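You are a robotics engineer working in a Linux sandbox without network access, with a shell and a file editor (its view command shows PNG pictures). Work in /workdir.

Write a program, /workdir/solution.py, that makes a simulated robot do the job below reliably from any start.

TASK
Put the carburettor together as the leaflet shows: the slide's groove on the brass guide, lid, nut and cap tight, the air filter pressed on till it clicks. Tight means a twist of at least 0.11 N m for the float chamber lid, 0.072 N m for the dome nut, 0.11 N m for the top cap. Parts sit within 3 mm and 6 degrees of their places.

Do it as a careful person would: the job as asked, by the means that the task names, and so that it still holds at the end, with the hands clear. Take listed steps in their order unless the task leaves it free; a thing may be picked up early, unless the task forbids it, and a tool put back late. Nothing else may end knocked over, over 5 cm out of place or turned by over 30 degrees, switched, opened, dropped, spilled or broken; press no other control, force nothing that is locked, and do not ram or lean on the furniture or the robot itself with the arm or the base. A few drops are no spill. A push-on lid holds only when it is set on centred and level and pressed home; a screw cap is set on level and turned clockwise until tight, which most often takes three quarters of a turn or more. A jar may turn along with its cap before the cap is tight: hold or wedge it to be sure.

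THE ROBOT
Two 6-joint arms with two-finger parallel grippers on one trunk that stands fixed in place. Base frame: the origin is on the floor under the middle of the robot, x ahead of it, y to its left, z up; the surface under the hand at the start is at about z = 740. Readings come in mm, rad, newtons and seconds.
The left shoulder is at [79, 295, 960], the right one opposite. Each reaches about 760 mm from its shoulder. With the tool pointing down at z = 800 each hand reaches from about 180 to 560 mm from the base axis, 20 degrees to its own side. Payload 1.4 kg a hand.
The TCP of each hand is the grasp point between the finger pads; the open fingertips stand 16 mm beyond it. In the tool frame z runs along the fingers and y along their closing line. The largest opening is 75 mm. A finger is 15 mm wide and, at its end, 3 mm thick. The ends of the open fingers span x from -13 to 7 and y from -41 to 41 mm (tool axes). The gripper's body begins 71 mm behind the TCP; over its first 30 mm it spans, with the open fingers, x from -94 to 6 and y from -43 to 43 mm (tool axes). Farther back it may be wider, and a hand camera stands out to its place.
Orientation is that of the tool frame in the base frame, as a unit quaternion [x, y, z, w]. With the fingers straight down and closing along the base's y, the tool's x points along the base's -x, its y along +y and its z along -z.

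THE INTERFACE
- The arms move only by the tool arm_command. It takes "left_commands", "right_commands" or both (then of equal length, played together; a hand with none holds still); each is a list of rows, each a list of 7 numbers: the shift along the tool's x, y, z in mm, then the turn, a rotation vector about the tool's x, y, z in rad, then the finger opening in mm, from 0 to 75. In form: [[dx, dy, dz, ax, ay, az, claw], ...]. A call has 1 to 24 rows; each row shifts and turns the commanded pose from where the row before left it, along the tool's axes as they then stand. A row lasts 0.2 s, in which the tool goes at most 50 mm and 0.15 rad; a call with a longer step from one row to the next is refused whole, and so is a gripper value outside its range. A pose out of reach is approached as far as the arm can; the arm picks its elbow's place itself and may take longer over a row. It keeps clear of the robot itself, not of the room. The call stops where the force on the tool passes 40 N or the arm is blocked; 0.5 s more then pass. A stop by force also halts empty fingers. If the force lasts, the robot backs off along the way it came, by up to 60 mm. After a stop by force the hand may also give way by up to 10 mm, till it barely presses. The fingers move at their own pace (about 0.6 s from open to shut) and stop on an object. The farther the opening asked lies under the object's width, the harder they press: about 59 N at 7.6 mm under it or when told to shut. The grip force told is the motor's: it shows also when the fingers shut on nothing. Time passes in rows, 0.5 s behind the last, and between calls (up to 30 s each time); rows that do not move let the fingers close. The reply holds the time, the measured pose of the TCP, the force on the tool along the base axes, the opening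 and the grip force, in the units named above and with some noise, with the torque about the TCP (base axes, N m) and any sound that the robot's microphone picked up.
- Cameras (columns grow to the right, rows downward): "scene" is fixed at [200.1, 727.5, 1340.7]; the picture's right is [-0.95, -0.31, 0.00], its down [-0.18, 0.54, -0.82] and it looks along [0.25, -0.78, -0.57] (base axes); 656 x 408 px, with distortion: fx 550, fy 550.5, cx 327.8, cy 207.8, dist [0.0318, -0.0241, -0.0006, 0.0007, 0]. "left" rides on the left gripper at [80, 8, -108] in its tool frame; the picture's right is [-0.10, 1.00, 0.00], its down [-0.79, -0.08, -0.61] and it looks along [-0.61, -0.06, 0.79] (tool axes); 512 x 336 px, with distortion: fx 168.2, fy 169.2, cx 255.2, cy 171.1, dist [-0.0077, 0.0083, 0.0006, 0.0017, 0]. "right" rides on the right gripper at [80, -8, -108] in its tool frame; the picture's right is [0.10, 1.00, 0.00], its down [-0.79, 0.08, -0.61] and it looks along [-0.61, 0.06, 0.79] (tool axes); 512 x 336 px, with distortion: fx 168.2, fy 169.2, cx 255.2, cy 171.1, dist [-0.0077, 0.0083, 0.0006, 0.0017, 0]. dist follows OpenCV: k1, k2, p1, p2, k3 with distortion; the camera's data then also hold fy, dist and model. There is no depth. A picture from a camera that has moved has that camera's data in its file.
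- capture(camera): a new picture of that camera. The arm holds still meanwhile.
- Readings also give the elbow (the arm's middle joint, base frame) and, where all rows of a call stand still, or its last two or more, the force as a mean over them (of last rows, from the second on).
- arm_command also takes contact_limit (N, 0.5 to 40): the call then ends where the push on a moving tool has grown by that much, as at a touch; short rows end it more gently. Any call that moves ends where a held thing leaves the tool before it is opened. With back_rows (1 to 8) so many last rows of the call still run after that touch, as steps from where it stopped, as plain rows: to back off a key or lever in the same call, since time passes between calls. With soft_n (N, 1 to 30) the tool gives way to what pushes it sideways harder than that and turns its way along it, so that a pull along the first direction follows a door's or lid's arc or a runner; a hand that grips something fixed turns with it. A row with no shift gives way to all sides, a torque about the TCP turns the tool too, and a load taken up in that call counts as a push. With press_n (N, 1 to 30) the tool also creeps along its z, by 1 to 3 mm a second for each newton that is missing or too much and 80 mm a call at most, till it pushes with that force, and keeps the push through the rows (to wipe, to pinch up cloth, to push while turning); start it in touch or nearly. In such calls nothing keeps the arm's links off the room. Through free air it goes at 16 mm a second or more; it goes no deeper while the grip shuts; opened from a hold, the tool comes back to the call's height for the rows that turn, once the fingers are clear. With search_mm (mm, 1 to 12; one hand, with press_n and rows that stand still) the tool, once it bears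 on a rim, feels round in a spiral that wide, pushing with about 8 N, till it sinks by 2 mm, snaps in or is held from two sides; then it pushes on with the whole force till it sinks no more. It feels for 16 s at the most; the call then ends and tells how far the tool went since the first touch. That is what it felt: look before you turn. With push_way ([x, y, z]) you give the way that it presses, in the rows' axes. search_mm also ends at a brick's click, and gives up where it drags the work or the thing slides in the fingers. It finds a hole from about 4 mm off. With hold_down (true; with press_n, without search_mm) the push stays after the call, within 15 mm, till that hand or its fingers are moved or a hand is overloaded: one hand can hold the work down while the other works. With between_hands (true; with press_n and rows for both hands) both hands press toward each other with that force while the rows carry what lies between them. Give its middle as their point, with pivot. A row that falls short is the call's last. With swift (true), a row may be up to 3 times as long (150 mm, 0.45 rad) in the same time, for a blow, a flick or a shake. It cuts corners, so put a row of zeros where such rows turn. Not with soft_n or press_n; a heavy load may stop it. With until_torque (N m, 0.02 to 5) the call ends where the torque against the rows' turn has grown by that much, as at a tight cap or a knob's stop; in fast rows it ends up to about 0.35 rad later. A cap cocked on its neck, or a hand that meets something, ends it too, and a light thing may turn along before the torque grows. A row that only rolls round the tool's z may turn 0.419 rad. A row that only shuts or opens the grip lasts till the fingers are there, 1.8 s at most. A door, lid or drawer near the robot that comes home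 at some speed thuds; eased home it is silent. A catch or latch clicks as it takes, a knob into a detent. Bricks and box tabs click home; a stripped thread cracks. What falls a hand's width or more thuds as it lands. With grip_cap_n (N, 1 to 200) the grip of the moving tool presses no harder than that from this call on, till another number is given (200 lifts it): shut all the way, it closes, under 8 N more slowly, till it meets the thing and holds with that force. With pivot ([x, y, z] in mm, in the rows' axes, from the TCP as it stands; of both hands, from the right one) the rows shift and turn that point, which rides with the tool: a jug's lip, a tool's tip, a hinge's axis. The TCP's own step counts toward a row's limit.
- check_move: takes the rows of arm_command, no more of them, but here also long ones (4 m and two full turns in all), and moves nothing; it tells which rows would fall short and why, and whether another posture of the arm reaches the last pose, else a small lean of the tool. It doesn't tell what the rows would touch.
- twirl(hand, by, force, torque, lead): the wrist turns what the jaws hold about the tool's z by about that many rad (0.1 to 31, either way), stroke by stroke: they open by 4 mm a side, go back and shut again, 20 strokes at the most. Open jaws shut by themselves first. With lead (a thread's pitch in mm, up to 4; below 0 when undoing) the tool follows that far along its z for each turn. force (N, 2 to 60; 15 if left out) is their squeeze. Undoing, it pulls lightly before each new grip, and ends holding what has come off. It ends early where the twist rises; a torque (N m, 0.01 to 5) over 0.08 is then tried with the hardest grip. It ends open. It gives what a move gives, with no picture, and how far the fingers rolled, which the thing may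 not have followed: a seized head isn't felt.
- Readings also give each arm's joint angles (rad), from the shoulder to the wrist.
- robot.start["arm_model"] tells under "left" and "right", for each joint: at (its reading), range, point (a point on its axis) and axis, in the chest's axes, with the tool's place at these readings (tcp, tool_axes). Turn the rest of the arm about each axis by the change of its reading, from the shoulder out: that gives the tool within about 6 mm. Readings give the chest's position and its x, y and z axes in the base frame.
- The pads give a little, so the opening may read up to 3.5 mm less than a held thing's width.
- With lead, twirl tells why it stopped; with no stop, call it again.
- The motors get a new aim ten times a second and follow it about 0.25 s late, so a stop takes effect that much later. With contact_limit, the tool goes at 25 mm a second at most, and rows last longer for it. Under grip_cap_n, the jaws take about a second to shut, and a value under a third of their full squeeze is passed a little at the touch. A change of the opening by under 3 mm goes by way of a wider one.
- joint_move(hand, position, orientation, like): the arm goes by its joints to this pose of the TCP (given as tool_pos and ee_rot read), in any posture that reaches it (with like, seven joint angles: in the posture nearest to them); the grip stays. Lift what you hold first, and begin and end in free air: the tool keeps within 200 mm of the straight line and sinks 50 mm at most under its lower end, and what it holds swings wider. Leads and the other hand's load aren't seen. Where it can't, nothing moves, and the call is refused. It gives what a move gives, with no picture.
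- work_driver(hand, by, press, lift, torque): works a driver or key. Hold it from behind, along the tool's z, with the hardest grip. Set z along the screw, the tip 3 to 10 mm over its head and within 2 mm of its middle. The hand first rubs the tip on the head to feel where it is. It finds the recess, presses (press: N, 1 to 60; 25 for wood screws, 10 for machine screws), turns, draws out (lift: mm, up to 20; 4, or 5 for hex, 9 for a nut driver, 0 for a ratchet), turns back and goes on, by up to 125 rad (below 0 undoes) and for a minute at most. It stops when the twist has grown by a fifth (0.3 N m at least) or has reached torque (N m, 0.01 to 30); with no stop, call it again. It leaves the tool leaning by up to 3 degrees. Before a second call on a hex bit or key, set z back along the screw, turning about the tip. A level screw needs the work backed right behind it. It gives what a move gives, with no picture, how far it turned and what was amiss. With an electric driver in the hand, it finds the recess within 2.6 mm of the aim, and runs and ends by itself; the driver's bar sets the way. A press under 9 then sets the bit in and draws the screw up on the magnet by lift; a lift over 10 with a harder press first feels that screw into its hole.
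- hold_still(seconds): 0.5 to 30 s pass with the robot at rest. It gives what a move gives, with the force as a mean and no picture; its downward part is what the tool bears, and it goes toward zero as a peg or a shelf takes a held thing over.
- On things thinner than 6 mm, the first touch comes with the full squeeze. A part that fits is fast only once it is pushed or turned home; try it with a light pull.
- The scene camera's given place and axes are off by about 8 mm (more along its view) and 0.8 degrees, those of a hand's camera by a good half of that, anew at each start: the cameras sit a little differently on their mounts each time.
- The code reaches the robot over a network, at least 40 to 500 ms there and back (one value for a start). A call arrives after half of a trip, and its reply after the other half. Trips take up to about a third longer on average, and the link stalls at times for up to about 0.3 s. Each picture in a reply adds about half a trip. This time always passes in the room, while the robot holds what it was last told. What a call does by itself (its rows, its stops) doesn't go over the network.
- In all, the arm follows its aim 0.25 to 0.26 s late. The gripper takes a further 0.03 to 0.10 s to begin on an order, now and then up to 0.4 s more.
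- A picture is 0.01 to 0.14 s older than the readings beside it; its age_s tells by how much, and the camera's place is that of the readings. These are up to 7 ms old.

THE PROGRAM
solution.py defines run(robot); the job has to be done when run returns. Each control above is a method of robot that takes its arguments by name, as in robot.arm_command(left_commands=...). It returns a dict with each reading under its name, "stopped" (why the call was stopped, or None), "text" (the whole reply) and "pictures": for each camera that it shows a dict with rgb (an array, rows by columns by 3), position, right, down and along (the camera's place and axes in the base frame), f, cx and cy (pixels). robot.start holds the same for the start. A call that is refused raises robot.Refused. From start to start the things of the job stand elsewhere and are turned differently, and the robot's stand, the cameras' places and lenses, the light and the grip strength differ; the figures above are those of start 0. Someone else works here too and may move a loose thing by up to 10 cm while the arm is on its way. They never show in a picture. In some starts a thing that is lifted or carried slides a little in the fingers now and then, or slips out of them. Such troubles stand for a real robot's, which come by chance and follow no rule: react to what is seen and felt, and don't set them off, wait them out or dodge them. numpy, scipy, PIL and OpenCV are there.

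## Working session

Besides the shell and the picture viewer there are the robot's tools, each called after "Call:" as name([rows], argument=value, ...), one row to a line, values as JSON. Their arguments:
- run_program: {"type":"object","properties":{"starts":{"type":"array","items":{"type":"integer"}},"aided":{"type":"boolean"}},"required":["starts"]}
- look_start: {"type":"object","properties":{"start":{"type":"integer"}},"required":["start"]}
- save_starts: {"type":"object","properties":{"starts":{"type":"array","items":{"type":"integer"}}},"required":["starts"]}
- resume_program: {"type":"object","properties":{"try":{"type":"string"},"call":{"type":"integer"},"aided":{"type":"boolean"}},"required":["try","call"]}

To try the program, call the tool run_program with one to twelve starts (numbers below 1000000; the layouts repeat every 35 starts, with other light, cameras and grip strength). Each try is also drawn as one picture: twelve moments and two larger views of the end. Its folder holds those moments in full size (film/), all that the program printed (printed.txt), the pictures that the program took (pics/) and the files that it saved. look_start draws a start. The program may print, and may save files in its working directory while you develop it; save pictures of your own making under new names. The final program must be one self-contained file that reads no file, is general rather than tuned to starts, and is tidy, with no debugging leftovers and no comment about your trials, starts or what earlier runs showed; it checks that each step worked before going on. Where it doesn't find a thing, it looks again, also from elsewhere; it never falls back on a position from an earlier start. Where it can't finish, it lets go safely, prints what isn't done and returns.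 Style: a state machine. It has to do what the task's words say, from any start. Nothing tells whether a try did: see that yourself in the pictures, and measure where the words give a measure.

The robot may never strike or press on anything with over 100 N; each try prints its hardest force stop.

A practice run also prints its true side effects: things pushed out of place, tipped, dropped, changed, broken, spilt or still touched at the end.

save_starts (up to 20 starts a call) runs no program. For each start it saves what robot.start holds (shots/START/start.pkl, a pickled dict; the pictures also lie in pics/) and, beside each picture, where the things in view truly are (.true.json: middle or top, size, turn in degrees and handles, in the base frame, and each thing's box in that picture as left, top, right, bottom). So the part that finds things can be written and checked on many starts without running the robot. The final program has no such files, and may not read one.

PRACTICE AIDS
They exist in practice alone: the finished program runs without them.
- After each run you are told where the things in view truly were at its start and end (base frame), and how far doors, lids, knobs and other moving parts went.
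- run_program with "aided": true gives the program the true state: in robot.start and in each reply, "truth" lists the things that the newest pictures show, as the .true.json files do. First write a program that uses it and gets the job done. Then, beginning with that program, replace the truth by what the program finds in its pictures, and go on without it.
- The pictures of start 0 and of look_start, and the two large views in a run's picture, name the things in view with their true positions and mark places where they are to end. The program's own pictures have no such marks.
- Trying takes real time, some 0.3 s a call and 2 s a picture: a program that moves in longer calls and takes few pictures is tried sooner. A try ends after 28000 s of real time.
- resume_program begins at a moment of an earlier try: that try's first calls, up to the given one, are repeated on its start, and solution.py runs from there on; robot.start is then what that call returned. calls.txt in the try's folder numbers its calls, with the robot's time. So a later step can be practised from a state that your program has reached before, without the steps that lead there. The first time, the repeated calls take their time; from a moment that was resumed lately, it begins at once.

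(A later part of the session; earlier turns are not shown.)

```bash
cd /workdir/dev; sed -n 300,328p src/70_job.py; cat src/40_parts.py
```

```text
        arm.glide(self.over_mouth().raised(1.5))
        for look in range(6):
            view = bench.look(arm)
            slid = look == 0 and self.has_slid(view)
            if bench.sight(view, BODY) or slid:
                bench.rise(arm)
                return State.SET_DOWN if slid else State.CARRY
            note('   aim', self.body.inverse()(bench.load.pose.p) - self.step.at_height(self.step.mouth).p) #dev
            if arm.trim(self.over_mouth(), np.multiply(FOR_INSERTING, 1 + 0.3 * look), foot, SHOULDER, tries=0):
                return State.INSERT
            arm.trim(self.over_mouth(), FOR_INSERTING, foot, SHOULDER, tries=5)
        return State.AIM

    def insert(self):
        bench, arm, part, beyond = self.bench, self.arm, self.step, 1.0
        while self.depth < 0.3 and beyond < 10:
            arm.edge(self.at_mouth().raised(-beyond), bench.load.hold.p, [SHOULDER])
            note('   edged', beyond, self.body.inverse()(bench.load.pose.p) - part.at_height(part.mouth).p) #dev
            beyond += max(2, -self.depth)
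        note('   entered', self.body.inverse()(bench.load.pose.p) - part.at_height(part.mouth).p) #dev
        if self.depth > -2 and self.aside < ASIDE:
            arm.lower(part.depth - self.depth + 2 * bool(part.thread))
            if part is SLIDE and 1.5 < self.depth < part.depth - 3:
                self.feel_for_guide()
            bench.look(arm)
        note('   inserted', self.body.inverse()(bench.load.pose.p) - part.at_height(part.mouth).p, versus(part, bench.load.pose)) #dev
        if self.depth < part.depth - 3 or part.thread and self.aside > ASIDE:
            arm.glide(arm.pose.raised(max(self.depth + 6, 3)), 3, free=False)
            return State.AIM
# ---------------------------------------------------------------- the parts

# Colours as log(red / green) and log(green / blue), and how far each may stray.
GREY, BRASS, GREEN = (0.01, 0.03, 0.1, 0.12), (0.22, 0.62, 0.2, 0.22), (-0.6, 0.43, 0.4, 0.3)
WIRE = (0.095, 0.09, 0.07, 0.06)
RIGHTING = 75 * DEG              # the hand swings a toppled part up so far; the rest it falls by itself


class Mark:
    """A round patch of one colour on a part; the colour is not expected around it."""

    def __init__(self, colour, height, radius, x=0.0, around=0.6):
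        inside = np.vstack([[0, 0, height], circle(0.7 * radius, height, 6)])
        self.colour, self.around, self.x = colour, around, x
        self.points = np.vstack([inside, circle(radius + 4, height, 8)]) + [x, 0, 0]


@dataclass(eq=False)
class Part:
    """What a part looks like, how it is held and where it goes; places are in the body's frame."""
    name: str
    shape: Shape
    marks: list
    width: float                 # between the fingers
    grip: float                  # height of the pads over its foot
    force: float                 # of the grip, N
    seat: Pose = field(default_factory=Pose)     # of its foot when it is home
    mouth: float = 0.0           # height at which its foot meets the bore, stud or thread
    depth: float = 0.0           # how far the hand takes it past the mouth
    thread: float = 0.0          # rad from the first bite to its seat
    twist: float = 0.0           # N m at which it counts as tight
    keyed: bool = False          # whether its turn matters
    lopsided: bool = False       # whether its outline shows its turn
    twin: "Part" = None          # the same part toppled, or standing again
    righted: Pose = None         # of a toppled part: the frame that is set upright to stand it up

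    def at_height(self, height):
        return Pose([self.seat.p[0], 0, height])

    def may_topple(self, tilt, middle, mark):
        """Gives the part its twin, which lies with its top toward x and is gripped at its middle."""
        def resting(angle):
            R = turn([0, angle, 0])
            return Pose([-middle * np.sin(angle), 0, -(self.shape.skin @ R[2]).min()], R)

        pose = resting(tilt)
        height = pose(middle * UP)[2]
        self.twin = Part("toppled " + self.name, Shape([solid.moved(pose) for solid in self.shape.solids]),
                         [Mark(self.marks[0].colour, height, mark, around=0.3)], self.width, height, self.force,
                         keyed=True, lopsided=True, twin=self, righted=pose @ resting(tilt - RIGHTING).inverse())


ALONG_X, ALONG_Y = turn([0, np.pi / 2, 0]), turn([-np.pi / 2, 0, 0])

# The body's origin is under the tower; x points to the brass screw and the guide, -y out of the intake.
CHAMBER, TUBE_HEIGHT, TUBE_END = -46.0, 33.7, 34.0
DOME = [(7 * np.cos(angle), 9.3 + 7 * np.sin(angle)) for angle in np.linspace(0, np.pi / 2, 7)]

BODY = Part("body", Shape([
    Solid([(16, 0), (16, 5), (13.6, 14), (13.6, 76)], [(13.6, 76), (8.8, 76), (16, 0)]),
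    Solid([(19.3, 0), (19.7, 50)], [(19.7, 50), (15.3, 50), (19.3, 0)], Pose([CHAMBER, 0, 0])),
    Solid([(11.4, -TUBE_END), (12.4, -33), (12.4, -27), (13.2, -27), (13.2, 25.5), (14.1, 25.5), (14.1, 32),
           (12.1, TUBE_END)],
          [(8.7, -TUBE_END), (11.4, -TUBE_END), (13.2, -27), (14.1, 25.5), (9, TUBE_END), (12.1, TUBE_END)],
          Pose([0, 0, TUBE_HEIGHT], ALONG_Y)),
    Solid([(2, 12), (2, 20), (4.3, 20), (4.3, 24.4)], [(4.3, 24.4)], Pose([0, 0, 28.8], ALONG_X))]),
    [Mark(GREY, 75, 13.6, around=0.4), Mark(GREY, 49, 19.7, CHAMBER), Mark(GREY, 40, 13.6, around=0),
     Mark(GREY, 12, 12, around=0)],
    width=27.2, grip=64, force=55, keyed=True, lopsided=True)
FLOAT = Part("float", Shape([
    Solid([(11, 0), (13.7, 2.8), (13.7, 22.6), (11, 26), (1, 26), (1, 36)], [(13.7, 2.8), (13.7, 22.6), (11, 26)])]),
    [Mark(BRASS, 22, 13.7)], width=27.4, grip=18, force=25, seat=Pose([CHAMBER, 0, 12]), mouth=50, depth=8)
LID = Part("lid", Shape([
    Solid([(15, 0), (15, 5.2), (20.8, 5.2), (20.8, 13.6), (9, 13.6), (9, 14.8), (3.8, 14.8), (3.8, 34)],
          [(20.8, 5.2), (20.8, 13.6), (3.8, 34)])]),
    [Mark(GREY, 13, 20.8), Mark(BRASS, 28, 3, around=0.3)],
    width=41.6, grip=12, force=45, seat=Pose([CHAMBER, 0, 45]), mouth=50, depth=2, thread=1080 * DEG, twist=0.11)
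UNION = Part("union", Shape([
    Solid([(8.8, 0), (8.8, 9.9), (8.1, 10.8)], [(8.8, 0), (8.8, 9.9), (3.9, 10.8)]),
    Solid([(2.7, -23), (2.7, -8)], [(2.7, -23)], Pose([0, 0, 5.8], ALONG_X))]),
    [Mark(GREEN, 8, 8.8), Mark(GREEN, 6, 2.5, -17, around=0.3)],
    width=17.6, grip=8.5, force=25, seat=Pose([CHAMBER, 0, 61]), mouth=79, depth=16, keyed=True, lopsided=True)
NUT = Part("nut", Shape([Solid([(7.4, 0), (7.4, 9)] + DOME, [(7.4, 0)])]), [Mark(BRASS, 8, 7)],
           width=14.5, grip=10.5, force=45, seat=Pose([CHAMBER, 0, 71.8]), mouth=79, depth=1, thread=2180 * DEG,
           twist=0.072)
SLIDE = Part("slide", Shape([Solid([(8.5, 0), (8.5, 30), (2.9, 30), (2.9, 33)], [(8.5, 0), (8.5, 30)])]),
             [Mark(GREY, 30, 8.5, around=0.8)],
             width=17, grip=26, force=25, seat=Pose([0, 0, 24]), mouth=76, depth=15, keyed=True)
SPRING = Part("spring", Shape([Solid([(6, 0), (6, 30)], [(5.5, 0), (5.5, 30)])]),
              [Mark(WIRE, 22, 5.5), Mark(WIRE, 8, 5.5)],
              width=12, grip=25, force=12, seat=Pose([0, 0, 54]), mouth=76, depth=13)
CAP = Part("cap", Shape([
    Solid([(16.6, 0), (16.6, 9.6), (13.2, 14), (9.2, 18), (3.5, 20), (3.5, 25), (2.2, 25), (2.2, 29)],
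          [(16.6, 0), (16.6, 9.6)])]),
    [Mark(GREY, 9, 16.6), Mark(BRASS, 24, 2.5, around=0.3)],
    width=33.2, grip=8, force=45, seat=Pose([0, 0, 70]), mouth=76, depth=3, thread=1080 * DEG, twist=0.11)
FILTER = Part("filter", Shape([
    Solid([(17, 0), (17, 9.6), (24.6, 9.6), (24.6, 10.8), (23.7, 10.8), (23.7, 25), (24.6, 25), (24.6, 26),
           (12, 27.3), (0, 28)], [(17, 0), (24.6, 9.6), (24.6, 25.5)])]),
    [Mark(GREY, 26, 24.6, around=0.8)],
    width=48, grip=18, force=50, seat=Pose([0, -27, TUBE_HEIGHT], ALONG_Y.T @ about_z(-np.pi / 2)))

STEPS = [FLOAT, LID, UNION, NUT, SLIDE, SPRING, CAP, FILTER]           # in the leaflet's order
BY_LOOKS = [BODY, FILTER, UNION, LID, CAP, FLOAT, NUT, SLIDE, SPRING]  # the easiest to tell first
HIDDEN = (FLOAT, SLIDE)                                                # out of sight once they are home

FLOAT.may_topple(90 * DEG, 13, 13)
LID.may_topple(130 * DEG, 9.4, 15)
NUT.may_topple(90 * DEG, 8, 7)
SLIDE.may_topple(90 * DEG, 15, 9)
SPRING.may_topple(90 * DEG, 15, 7)
CAP.may_topple(127 * DEG, 5, 12)
FILTER.may_topple(90 * DEG, 18, 14)


# ---------------------------------------------------------------- finding parts

def colour_scores(views, masks, marks, places):
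    """How well the marks' colours show with the part at each of the places."""
    score = 0
    for mark in marks:
        points, sums, counts = places(mark.points), 0, 0
        for view, free in zip(views, masks):
            pixels = view.project(points)
            nearness = (200 / np.linalg.norm(places.p - view.pose.p, axis=1))[:, None] ** 2
            weight = view.sample(free, pixels) * nearness
            sums, counts = sums + view.likeness(mark.colour, pixels) * weight, counts + weight
        inside, around = (sums[:, part].sum(1) / (counts[:, part].sum(1) + 0.5) for part in (slice(7), slice(7, 15)))
        score = score + np.maximum(inside - mark.around * around, 0) / len(marks)
    return score


def turned_places(centres, yaws):
    """Upright poses at each centre with each yaw."""
    return Pose(np.repeat(centres, len(yaws), 0), about_z(np.tile(yaws, len(centres))))


def peaks(scores, keys, apart, count=10):
    """The indices of the best scores whose keys lie apart."""
    scores, found = scores.copy(), []
    while len(found) < count and scores.max(initial=0) > 0.08:
        found.append(scores.argmax())
        scores[np.linalg.norm(keys - keys[found[-1]], axis=1) < apart] = 0
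    return found


def best_on_edges(views, shape, places, reach, screens):
    """Those eight of the places at which the shape lies best on edges, each shifted to where it does."""
    options = []
    for place in places:
        others = shifted_by(place, level_shifts(reach, 1.4))
        totals = edge_totals(nearest_views(views, place.p, 3), shape, place, others, screens)
        options.append((totals.max(), others[totals.argmax()]))
    return joined([place[None] for _, place in sorted(options, key=lambda option: option[0])[-8:]])


def moves_of(place, part, reach, cell):
    """A place shifted every way and, if the part's turn shows, turned about each of its marks."""
    pivots = sorted({mark.x for mark in part.marks if part.lopsided})
    turns = [turned_by(place, np.arange(-24, 25) * DEG, place([x, 0, 0])) for x in pivots]
    return joined([shifted_by(place, level_shifts(reach, cell))] + turns)


def settle(views, part, shape, place, reach, screens):
    """Moves a standing part onto its edges; returns the place and the share of edges that fit."""
    place = best_of(views, shape, place, moves_of(place, part, reach, 1.2), screens)
    for _ in range(5 * part.lopsided):
        before, place = place, best_of(views, shape, place, moves_of(place, part, 3.2, 0.8), screens)
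        if length(before.step_to(place) * [1, 1, 0, 0, 0, 0.2]) < 1:
            break
    return refine(views, shape, place, LEVEL_TURNED if part.lopsided else LEVEL, screens=screens)


def find(views, part, shape, centres, known):
    """The likeliest place of a standing part among the centres, the share of its edges that fit, and how sure it is."""
    best = (None, 0.0, 0.0)
    if not len(centres):
        return best
    masks = [view.free_of(known) for view in views]
    places = turned_places(centres, [0.0])
    scores = colour_scores(views, masks, [mark for mark in part.marks if mark.x == 0], places)
    places = places[peaks(scores, centres, 14, 4 if part.righted else 60 if part.lopsided else 10)]
    if part.righted and len(places.p):
        places = best_on_edges(views, shape, turned_places(places.p, np.arange(0, 360, 15) * DEG), 7, known)
    elif part.lopsided and len(places.p):
        places = best_on_edges(views, Shape(shape.solids[:1]), places, 11, known)
        places = turned_places(places.p, np.arange(0, 360, 8) * DEG)
        scores = colour_scores(views, masks, part.marks, places)
        places = places[peaks(scores, np.c_[places.p, 30 * places.R[:, 0]], 14, 16)]
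    for place in places:
        near = nearest_views(views, place.p + UP * shape.height / 2)
        place, share = settle(near, part, shape, place, 7 if part.righted else 3 + shape.radius / 8, known)
        sure = share * colour_scores(views, masks, part.marks, place[None])[0]
        best = max(best, (place, share, sure), key=lambda found: found[2])
        if DEBUG is not None: DEBUG.append((part.name, place, share, sure)) #dev
    return best


def nearest_views(views, point, count=5):
    return sorted((view for view in views if view.shows(point[None])[0]),
                  key=lambda view: length(view.pose.p - point))[:count]


def groove_scores(view, place, screens=()):
    """How much a view speaks for each turn of the slide, in steps of 2 degrees from its present one."""
    free = view.free_of(screens)

    def ring(radius, height):
        pixels = view.project(place(circle(radius, height, 180)))
        tones = np.stack([view.sample(image, pixels) for image in (view.light, view.red, view.yellow)], 1)
        seen = view.sample(free, pixels)
        return [(np.roll(tones, shift, 0), np.roll(seen, shift) > 0.9) for shift in (0, 14, -14)]

    (middle, a), (before, b), (after, c) = ring(7.2, 30)
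    notch = np.minimum(before - middle, after - middle)[:, 0] + 3 * np.minimum(middle - before, middle - after)[:, 1]
    score = np.tanh(notch / 0.4) * (a & b & c)
    facing = circle(1, 0, 180) @ unit(place.inverse()(view.pose.p) * [1, 1, 0])
    for height in (6, 12, 18, 24):
        (middle, a), (before, b), (after, c) = ring(7.8, height)
        bar = np.minimum(before - middle, after - middle)[:, 0]
        score += 0.4 * np.tanh(bar / 0.4) * (a & b & c) * np.clip(2.5 * (facing - 0.4), 0, 1)
    return np.maximum(score, -0.2) * (200 / length(view.pose.p - place.p)) ** 2


def groove_turn(scores):
    """The turn that the scores speak for, and by how much it beats any other."""
    scores = sum(np.roll(scores, shift) for shift in range(-3, 4)) / 7
    best = scores.argmax()
    return wrap(best * 2 * DEG), scores[best] - np.roll(scores, -best)[15:-15].max()
```

```bash
cd /workdir/dev; cat src/10_arm.py
```

```text
# ---------------------------------------------------------------- the hand's shape

class Block:
    """A convex piece of the hand."""

    def __init__(self, corners):
        self.corners = np.array(corners, float)
        hull = ConvexHull(self.corners)
        self.planes = np.unique(hull.equations.round(6), axis=0)
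        faces = []
        for face in self.corners[hull.simplices]:
            count = int(np.linalg.norm(face - np.roll(face, 1, 0), axis=1).max() / 4) + 1
            shares = [(i, j, count - i - j) for i in range(count + 1) for j in range(count + 1 - i)]
            faces.append(np.array(shares) @ face / count)
        points = np.vstack(faces)
        self.skin = np.vstack([self.corners, points[np.unique(points // 9, axis=0, return_index=True)[1]]])

    def heights(self, points):
        return points @ self.planes[:, :3].T + self.planes[:, 3]

    def hides(self, points, eye, margin):
        start, end = self.heights(points) - margin, self.heights(eye) - margin
        crossing = start / np.where(np.abs(start - end) < 1e-9, 1e-9, start - end)
        enter = np.where(start > 0, np.where(end < 0, crossing, 2), 0).max(1)
        return enter < np.where((end > 0) & (start <= 0), crossing, 1).min(1)


def box(xs, ys, zs):
    return Block([(x, y, z) for x in xs for y in ys for z in zs])


# A finger in slices of (z, its far edge's x, its thickness), from the pad's face outward.
FINGER_SLICES = [(16, -4, 3), (3, -15, 5), (-57, -71, 26)]
FINGERS = {side: [Block([(x, side * y, z) for z, far, thick in pair for x in (7, far) for y in (0, thick)])
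                  for pair in zip(FINGER_SLICES, FINGER_SLICES[1:])] for side in (-1, 1)}
PALM = [box((-94, 7), (-45, 45), (-101, -57)), box((-78, -10), (-34, 34), (-200, -101))]
CAMERA = Block([(x, y, z) for x, z in ((0, -110), (0, -150), (72, -92), (98, -108), (112, -135), (80, -155))
                for y in (-30, 30)])


def hand_blocks(opening):
    """The blocks of fingers and palm, each with its shift in the tool frame."""
    fingers = [(block, np.array([0, side * opening / 2, 0])) for side in FINGERS for block in FINGERS[side]]
    return fingers + [(block, np.zeros(3)) for block in PALM]


class Hand:
    """A hand at one place and opening."""

    def __init__(self, pose, opening):
        self.pose, self.blocks = pose, hand_blocks(opening)
        self.to_tool = pose.inverse()

    def hides(self, points, eye, margin=1.2):
        points, eye = self.to_tool(points), self.to_tool(eye)
        return np.any([block.hides(points - at, eye - at, margin) for block, at in self.blocks], 0)


def hand_skin(opening):
    return np.vstack([block.skin + at for block, at in hand_blocks(opening) + [(CAMERA, 0)]])


# ---------------------------------------------------------------- the arms

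STAND_FRONT, STAND_TOP, COLUMN = 150.0, 848.0, 45.0     # the robot's own stand, and the radius of an arm's foot


class Link:
    """The robot's controls; keeps the newest readings and listens."""

    def __init__(self, robot):
        self.robot = robot
        self.readings = robot.start
        self.clicked = False        # whether a catch has been heard to take, and not to let go since
        self.arms = []

    def heed(self, reply):
        """A call that is cut short is trouble, and leaves both arms' aims unknown."""
        fault = reply["stopped"] or next((reply[key] for key in reply if "reach" in key), None)
        if fault:
            for arm in self.arms:
                arm.regain_aim()
            raise Trouble(f"the arm stopped: {fault}")

    def call(self, name, **arguments):
        reply = getattr(self.robot, name)(**arguments)
        if "left_tool_pos" in reply:
            self.readings = reply
        for sound in re.findall("snap|click|pop", str(reply.get("heard"))):
            self.clicked = sound != "pop"
        return reply


class Arm:
    """One arm, steered joint by joint: each motor's aim leads by what friction holds back."""

    JOINTS = [0, 1, 3, 4, 5, 6]
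    STIFFNESS = np.array([80.0, 80.0, 80.0, 10.0, 10.0, 10.0])            # N m per rad
    FRICTION = np.array([11.0, 29.0, 17.0, 23.0, 24.0, 15.0]) / 1000      # rad of lag, play included
    PLAY = np.array([3.6, 2.0, 0.0, 1.5, 3.0, 0.0]) / 1000                # rad that a link lags its motor
    SCATTER = np.array([3.0, 3.5, 5.0, 3.5, 3.0, 3.5]) / 1000             # rad by which a joint misses
    BIAS_GAIN = np.array([0.15, 0.3, 0.5, 0.3, 0.15, 0.15])
    FRICTION_GAIN = np.array([0.2, 0.35, 0.15, 0.25, 0.3, 0.3])

    def __init__(self, link, side):
        self.link, self.side = link, side
        link.arms.append(self)
        start = link.readings
        model = start["arm_model"][side]
        chest = Pose(start["chest position"], np.array(start["chest axes"]).T)
        self.zero = np.array(model["at"])[self.JOINTS]
        self.range = np.array(model["range"])[self.JOINTS]
        self.points = chest(np.array(model["point"])[self.JOINTS])
        self.axes = unit(np.array(model["axis"])[self.JOINTS] @ chest.R.T)
        axes = Rotation.from_matrix(np.array(model["tool_axes"]).T).as_matrix()
        self.tool_at_zero = chest @ Pose(model["tcp"], axes)
        self.base = self.points[0]
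        self.measure_links()
        self.seen_mount = self.tool_at_zero.inverse() @ given_pose(start["pictures"][side])
        self.cast = grey_of_gripper(start["pictures"][side])
        self.errors = np.zeros(15)          # joint offsets, the camera's step off its mount, the base's shift
        self.drift = Pose()                 # what the newest picture adds to the calibrated model
        self.aim = self.zero.copy()
        self.claw = 75.0
        self.bias = np.zeros(6)
        self.friction = self.FRICTION.copy()
        self.burden = 0.0                   # N that the hand carries

    # -- kinematics

    def measure_links(self):
        """Finds the links as complex numbers in the arm's upright plane, and which way each joint counts."""
        wrist = self.points[5] + self.axes[5] * (self.axes[5] @ (self.points[4] - self.points[5]))
        self.wrist = self.tool_at_zero.inverse()(wrist)
        flatten = about_z(heading(wrist - self.base)) @ [1, 0, 1j]
        self.links = np.diff(np.vstack([self.points[:4], wrist]), axis=0) @ flatten
        self.bends_at_zero = self.bends(self.tool_at_zero)
        self.senses = np.sign(self.bends(self.chain(self.zero + 0.05)[0]) - self.bends_at_zero)

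    def bends(self, poses):
        """The angles between the links for poses of the tool, in closed form."""
        wrist = poses.p + poses.R @ self.wrist - self.base
        way = np.arctan2(wrist[..., 1], wrist[..., 0])
        R = about_z(-way) @ poses.R
        pitch = np.arctan2(R[..., 0, 2], -R[..., 2, 2])
        shoulder, upper, fore, last = self.links
        span = np.hypot(wrist[..., 0], wrist[..., 1]) + 1j * (wrist[..., 2] + abs(last) * np.exp(1j * pitch)) - shoulder
        cosine = (abs(upper) ** 2 + abs(span) ** 2 - abs(fore) ** 2) / (2 * abs(upper) * abs(span))
        upper_pitch = np.angle(span) + np.arccos(np.clip(cosine, -1, 1))
        fore_pitch = np.angle(span - abs(upper) * np.exp(1j * upper_pitch))
        hinge = -np.cos(pitch)[..., None] * R[..., 0, :] - np.sin(pitch)[..., None] * R[..., 2, :]
        return np.stack([way, upper_pitch, fore_pitch - upper_pitch, pitch - fore_pitch,
                         np.arcsin(R[..., 1, 2]), np.arctan2(hinge[..., 1], hinge[..., 0])], -1)

    def chain(self, q):
        """The tool's pose at these joint angles, and each joint's point and axis."""
        R, p = np.eye(3), np.zeros(3)
        points, axes = np.empty((6, 3)), np.empty((6, 3))
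        for j in range(6):
            points[j], axes[j] = R @ self.points[j] + p, R @ self.axes[j]
            R = R @ turn(self.axes[j] * (q[j] - self.zero[j]))
            p = points[j] - R @ self.points[j]
        return Pose(p, R) @ self.tool_at_zero, points, axes

    def jacobian(self, q, point=None):
        tool, points, axes = self.chain(q)
        at = tool.p if point is None else point
        return tool, np.vstack([np.cross(axes, at - points).T, LEVER * axes.T])

    def postures(self, poses):
        """The readings at which the tool truly is at a pose, or at each of many."""
        poses = (self.drift.inverse() @ poses).shifted(-self.errors[12:])
        return self.zero + self.senses * (self.bends(poses) - self.bends_at_zero) - self.offsets

    @property
    def offsets(self):
        return self.errors[:6] / LEVER

    @property
    def mount(self):
        return self.seen_mount.stepped(self.errors[6:12])

    def model_tool(self, q):
        return self.chain(q + self.offsets)[0].shifted(self.errors[12:])

    def model_camera(self, q):
        return self.model_tool(q) @ self.mount

    def pose_at(self, q):
        """Where the tool truly is when the joints read q."""
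        return self.drift @ self.model_tool(q)

    def solve(self, pose):
        """The exact readings for a pose."""
        q = self.postures(pose)
        if self.room(q) < 0:
            raise Trouble("a pose is out of reach")
        J = self.drift.R @ self.jacobian(q + self.offsets)[1].reshape(2, 3, 6)
        return q + np.linalg.solve(J.reshape(6, 6), self.pose_at(q).step_to(pose))

    def room(self, q):
        """How far the joints are from their ends and the elbow from stretching out."""
        return np.minimum(np.minimum(q - self.range[:, 0], self.range[:, 1] - q).min(-1), q[..., 2] - 0.45)

    def effort(self, poses):
        """How awkward poses are for the arm; endless where it has no room left."""
        q = self.postures(poses)
        room = self.room(q)
        effort = 0.1 * q[..., 5] ** 2 + 0.3 * (q[..., 4] - np.pi / 2) ** 2 + np.maximum(1.2 - q[..., 2], 0)
        return np.where(room > 0.06, effort + 4 * np.maximum(0.2 - room, 0), np.inf)

    def stand_gap(self, q, opening):
        """How far the hand stays from the robot's stand as the robot itself reckons it, for rows of readings."""
        tools = self.tool_at_zero
        for j in reversed(range(6)):
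            R = Rotation.from_rotvec(np.outer(q[:, j] - self.zero[j], self.axes[j])).as_matrix()
            tools = Pose(self.points[j] - R @ self.points[j], R) @ tools
        points = tools(hand_skin(opening))
        ahead, above = points[..., 0] - STAND_FRONT, points[..., 2] - STAND_TOP
        gaps = np.where((ahead > 0) & (above > 0), np.hypot(ahead, above), np.maximum(ahead, above))
        return np.minimum(gaps, np.linalg.norm((points - self.base)[..., :2], axis=-1) - COLUMN).min(-1)

    def lifted(self, q, angle):
        """A low posture with the shoulder raised by an angle and the hand kept upright as far as it goes."""
        angle = angle * np.clip((TABLE + 230 - self.pose_at(q).p[2]) / 100, 0, 1)
        return np.minimum(q + angle * np.array([0, -1, 0, 1, 0, 0]), np.maximum(self.range[:, 1] - 0.05, q))

    def bulk(self, q):
        """Balls (centre and radius) that hold the forearm and the hand."""
        tool, points, _ = self.chain(q)
        hand = tool([(-44, 0, -165), (-44, 0, -85), (70, 0, -125), (-12, 0, -25)])
        return np.vstack([np.linspace(points[2], points[3], 4), hand]), np.array([50, 50, 50, 70, 60, 62, 50, 42])

    # -- readings

    def reading(self, name):
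        return self.link.readings[self.side + "_" + name]

    @property
    def motors(self):
        """The joint readings, sharpened with the finer reading of the tool's place."""
        q = np.array(self.reading("joint angles"))[self.JOINTS]
        tool, J = self.jacobian(q)
        J = J[:3]
        return q + J.T @ np.linalg.solve(J @ J.T + 1e4 * np.eye(3), self.reading("tool_pos") - tool.p)

    @property
    def q(self):
        """The joint angles behind the gears' play."""
        motors = self.motors
        return motors - self.PLAY * np.clip((self.aim - motors - self.bias) / (0.5 * self.FRICTION), -1, 1)

    @property
    def pose(self):
        return self.pose_at(self.q)

    @property
    def opening(self):
        return float(self.reading("opening"))

    # -- moving

    def rows_to(self, aims, claw):
        """Rows that take the motors' aim through the given joint angles."""
        rows, here, last = [], self.chain(self.aim)[0], self.aim
        for aim in aims:
            size = np.abs(here.step_to(self.chain(aim)[0]))
            count = int(max(length(size[:3]) / 40, length(size[3:]) / LEVER / 0.13)) + 1
            for i in range(1, count + 1):
                there = self.chain(last + (aim - last) * i / count)[0]
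                step = here.inverse() @ there
                rows.append([*step.p.tolist(), *turn_vector(step.R).tolist(), float(claw)])
                here = there
            last = aim
        return rows

    def play(self, aims, claw=None, **options):
        self.claw = self.claw if claw is None else claw
        aims = [np.clip(aim, self.range[:, 0] + 0.01, self.range[:, 1] - 0.01) for aim in aims]
        rows = self.rows_to(aims, self.claw)
        self.aim = aims[-1]
        for i in range(0, len(rows), 24):
            self.link.heed(self.link.call("arm_command", **{self.side + "_commands": rows[i:i + 24]}, **options))

    def regain_aim(self):
        """Gives the motors a known aim again, where they stand."""
        self.aim = self.motors
        tool = self.chain(self.aim)[0]
        try:
            self.link.call("joint_move", hand=self.side, position=tool.p.tolist(),
                           orientation=Rotation.from_matrix(tool.R).as_quat().tolist(),
                           like=np.insert(self.aim, 2, 0.0).tolist())
        except self.link.robot.Refused:
            pass

    def lead(self, q, way):
        """How far the aims must lie beyond q for the joints to move that way."""
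        return self.bias + way * self.friction + self.strain(q, UP * self.burden)

    def strain(self, q, force, point=None):
        """How far the aims must lie beyond q for the tool to push with a force at a point."""
        point = None if point is None else self.drift.inverse()(point) - self.errors[12:]
        return self.jacobian(q + self.offsets, point)[1][:3].T @ force / 1000 / self.STIFFNESS

    def push(self, path, forces, point):
        """Moves along a path of angles while the tool pushes with the forces at a point."""
        aims, held, way = [], self.q, np.zeros(6)
        for i, (q, force) in enumerate(zip(path, forces)):
            ahead = path[min(i + 1, len(path) - 1)] - held
            way = np.clip(0.5 * way + ahead / 0.008, -1, 1)
            aims.append(q + self.lead(q, 0.8 * way) + self.strain(q, force, point))
            held = q
        self.play(aims + aims[-1:])

    def relax(self):
        """Puts the aims where the joints are, so that the arm pushes on nothing."""
        aim = self.q + self.lead(self.q, 0)
        self.play([(self.aim + aim) / 2, aim])

    def follow(self, path, claw=None, free=True):
        """Moves the joints along a path of angles, the aim leading each joint the way it goes.

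        In free air it also learns how far the aims have to lead."""
        held = since = self.q
        aim, way, aims = self.aim, np.zeros(6), []
        for i, q in enumerate(path):
            ahead = path[min(i + 2, len(path) - 1)] - held
            new = np.where(np.abs(ahead) > 0.003, np.sign(ahead), way)
            if i == 0:
                aims.append(np.where(new != 0, held + self.lead(held, 0.8 * new), aim))
            since, way = np.where(new != way, held, since), new
            held = np.where((q - held) * way > 0, q, held)
            aim = np.where(way != 0, held + self.lead(held, way), aim)
            aims.append(aim)
        self.play(aims + aims[-1:], claw)
        if free:
            self.learn(way, (self.q - since) * way > 0.006, np.abs(held - since) > 0.006)

    def learn(self, way, slid, should_slide):
        """Joints that slid show how far they lag behind the aim; those that stuck, how far at least."""
        surprise = self.aim - self.q - self.lead(self.q, way)
        if np.abs(surprise * slid).max() > 0.045:
            note('   aim lost', surprise * 1000) #dev
            return self.regain_aim()
        surprise = np.where(slid | should_slide, np.clip(surprise, -0.015, 0.015), 0)
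        self.bias = np.clip(self.bias + self.BIAS_GAIN * surprise, -0.03, 0.03)
        self.friction = np.clip(self.friction + self.FRICTION_GAIN * surprise * way,
                                0.4 * self.FRICTION, 2 * self.FRICTION)

    def glide(self, goal, pace=6.0, free=True):
        """Moves the tool in a straight line, by pace mm a row."""
        here = self.pose
        step = here.step_to(goal)
        count = int(max(length(step[:3]), 1.3 * length(step[3:])) / pace) + 1
        self.follow([self.solve(here.stepped(step * (i + 1) / count)) for i in range(count)], free=free)

    def unbend(self):
        """Takes joints that have come too near their ends back into their range."""
        q = self.q
        if self.room(q) < 0.03:
            inside = np.clip(q, np.maximum(self.range[:, 0] + 0.05, [-9, -9, 0.5, -9, -9, -9]), self.range[:, 1] - 0.05)
            self.follow(list(np.linspace(q, inside, 4)[1:]), free=False)

    def edge(self, goal, point, joints):
        """Moves a point of the tool a short way toward its goal with some joints; the others stay put."""
        q = self.q
        J = self.jacobian(q + self.offsets, self.chain(q + self.offsets)[0](point))[1][:, joints]
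        weights = np.array([1, 1, 1, 0.2, 0.2, 0.2])
        step = np.zeros(6)
        step[joints] = np.linalg.lstsq(J * weights[:, None], np.r_[self.miss(goal, point), 0, 0, 0], rcond=None)[0]
        count = int(length(self.miss(goal, point)) / 2) + 1
        self.follow(list(np.linspace(q, q + step, count + 1)[1:]), free=False)

    def arc(self, centre, angle):
        """Joint angles that take the tool round an upright axis, as far as the arm reaches."""
        poses = turned_by(self.pose, np.linspace(0, angle, int(abs(angle) / 0.11) + 2)[1:], centre)
        reachable = np.cumprod(self.room(self.postures(poses)) > 0.01).sum()
        return [self.solve(pose) for pose in poses[:max(reachable, 1)]]

    def lower(self, depth):
        """Lowers the tool straight down, but not far against a hindrance; returns the depth that is missing."""
        start, asked, sunk = self.pose, 0.0, 0.0
        while sunk < depth - 0.7 and asked < sunk + 7:
            asked = max(asked, sunk) + np.clip(depth + 0.5 - max(asked, sunk), 2.5, 4)
            self.glide(start.raised(-asked), 2.5, free=False)
            sunk = start.p[2] - self.pose.p[2]
        return depth - sunk

    def miss(self, goal, point=(0, 0, 0)):
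        """The shift that takes a point of the tool to where it is at goal."""
        return goal(point) - self.pose(point)

    def trim(self, goal, allowed, point=(0, 0, 0), spare=None, tries=8):
        """Nudges single joints till a point of the tool is at its goal.

        allowed: the miss that may remain along and about the base axes (mm and degrees).
        spare: a joint that will take up its share of the miss later, which may be 3 mm."""
        scale = np.array(allowed, float) * [1, 1, 1, DEG * LEVER, DEG * LEVER, DEG * LEVER]
        for attempt in range(tries + 1):
            q, pose = self.q, self.pose
            miss = np.r_[self.miss(goal, point), pose.step_to(goal)[3:]]
            J = self.jacobian(q + self.offsets, self.chain(q + self.offsets)[0](point))[1]
            weights = np.diag(1 / scale)
            if spare is not None:
                way = J[:, spare] / length(J[:3, spare])
                share = way * [1, 1, 1, 0, 0, 0]
                weights = np.vstack([weights @ (np.eye(6) - np.outer(way, share)), share / 3])
            miss, J = weights @ miss, weights @ J
            there = np.abs(miss).max() < 1 + 0.1 * attempt
            if there or attempt == tries:
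                return there
            best = (np.inf, None)
            for choice in np.mgrid[(slice(2),) * 6].reshape(6, -1).T[1:].astype(bool):
                A, step = J[:, choice], np.zeros(6)
                step[choice] = np.linalg.solve(A.T @ A + 20 * np.eye(choice.sum()), A.T @ miss)
                noise = ((A * self.SCATTER[choice]) ** 2).sum()
                cost = ((miss - J @ step) ** 4).sum() ** 0.5 + 0.4 * noise + 0.02 * choice.sum()
                best = min(best, (cost, step), key=lambda option: option[0])
            self.nudge(best[1])

    def nudge(self, step):
        """Turns joints by small angles; a step too small to break a joint loose starts with one back."""
        q = self.q
        small = (step != 0) & (np.abs(step) < 0.008)
        back = q + np.where(small, step, 0) + small * 0.014 * np.sign(self.jacobian(q)[1][2] + 1e-9)
        goal = q + step
        count = int(np.abs(step).max() / 0.04) + 2
        self.follow([back] * (3 * small.any()) + list(np.linspace(back, goal, count + 1)[1:]))

    def grip(self, claw, **options):
        self.play([self.aim] * 2, claw, **options)

    def holds(self, width):
        return width - 4.5 < self.opening < width + 3


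def play_together(plans):
    """Sends each arm its aims, in one call."""
    rows = {arm.side + "_commands": arm.rows_to(aims, arm.claw) for arm, aims in plans.items()}
    for arm, aims in plans.items():
        arm.aim = aims[-1]
    arm.link.heed(arm.link.call("arm_command", **rows))
```

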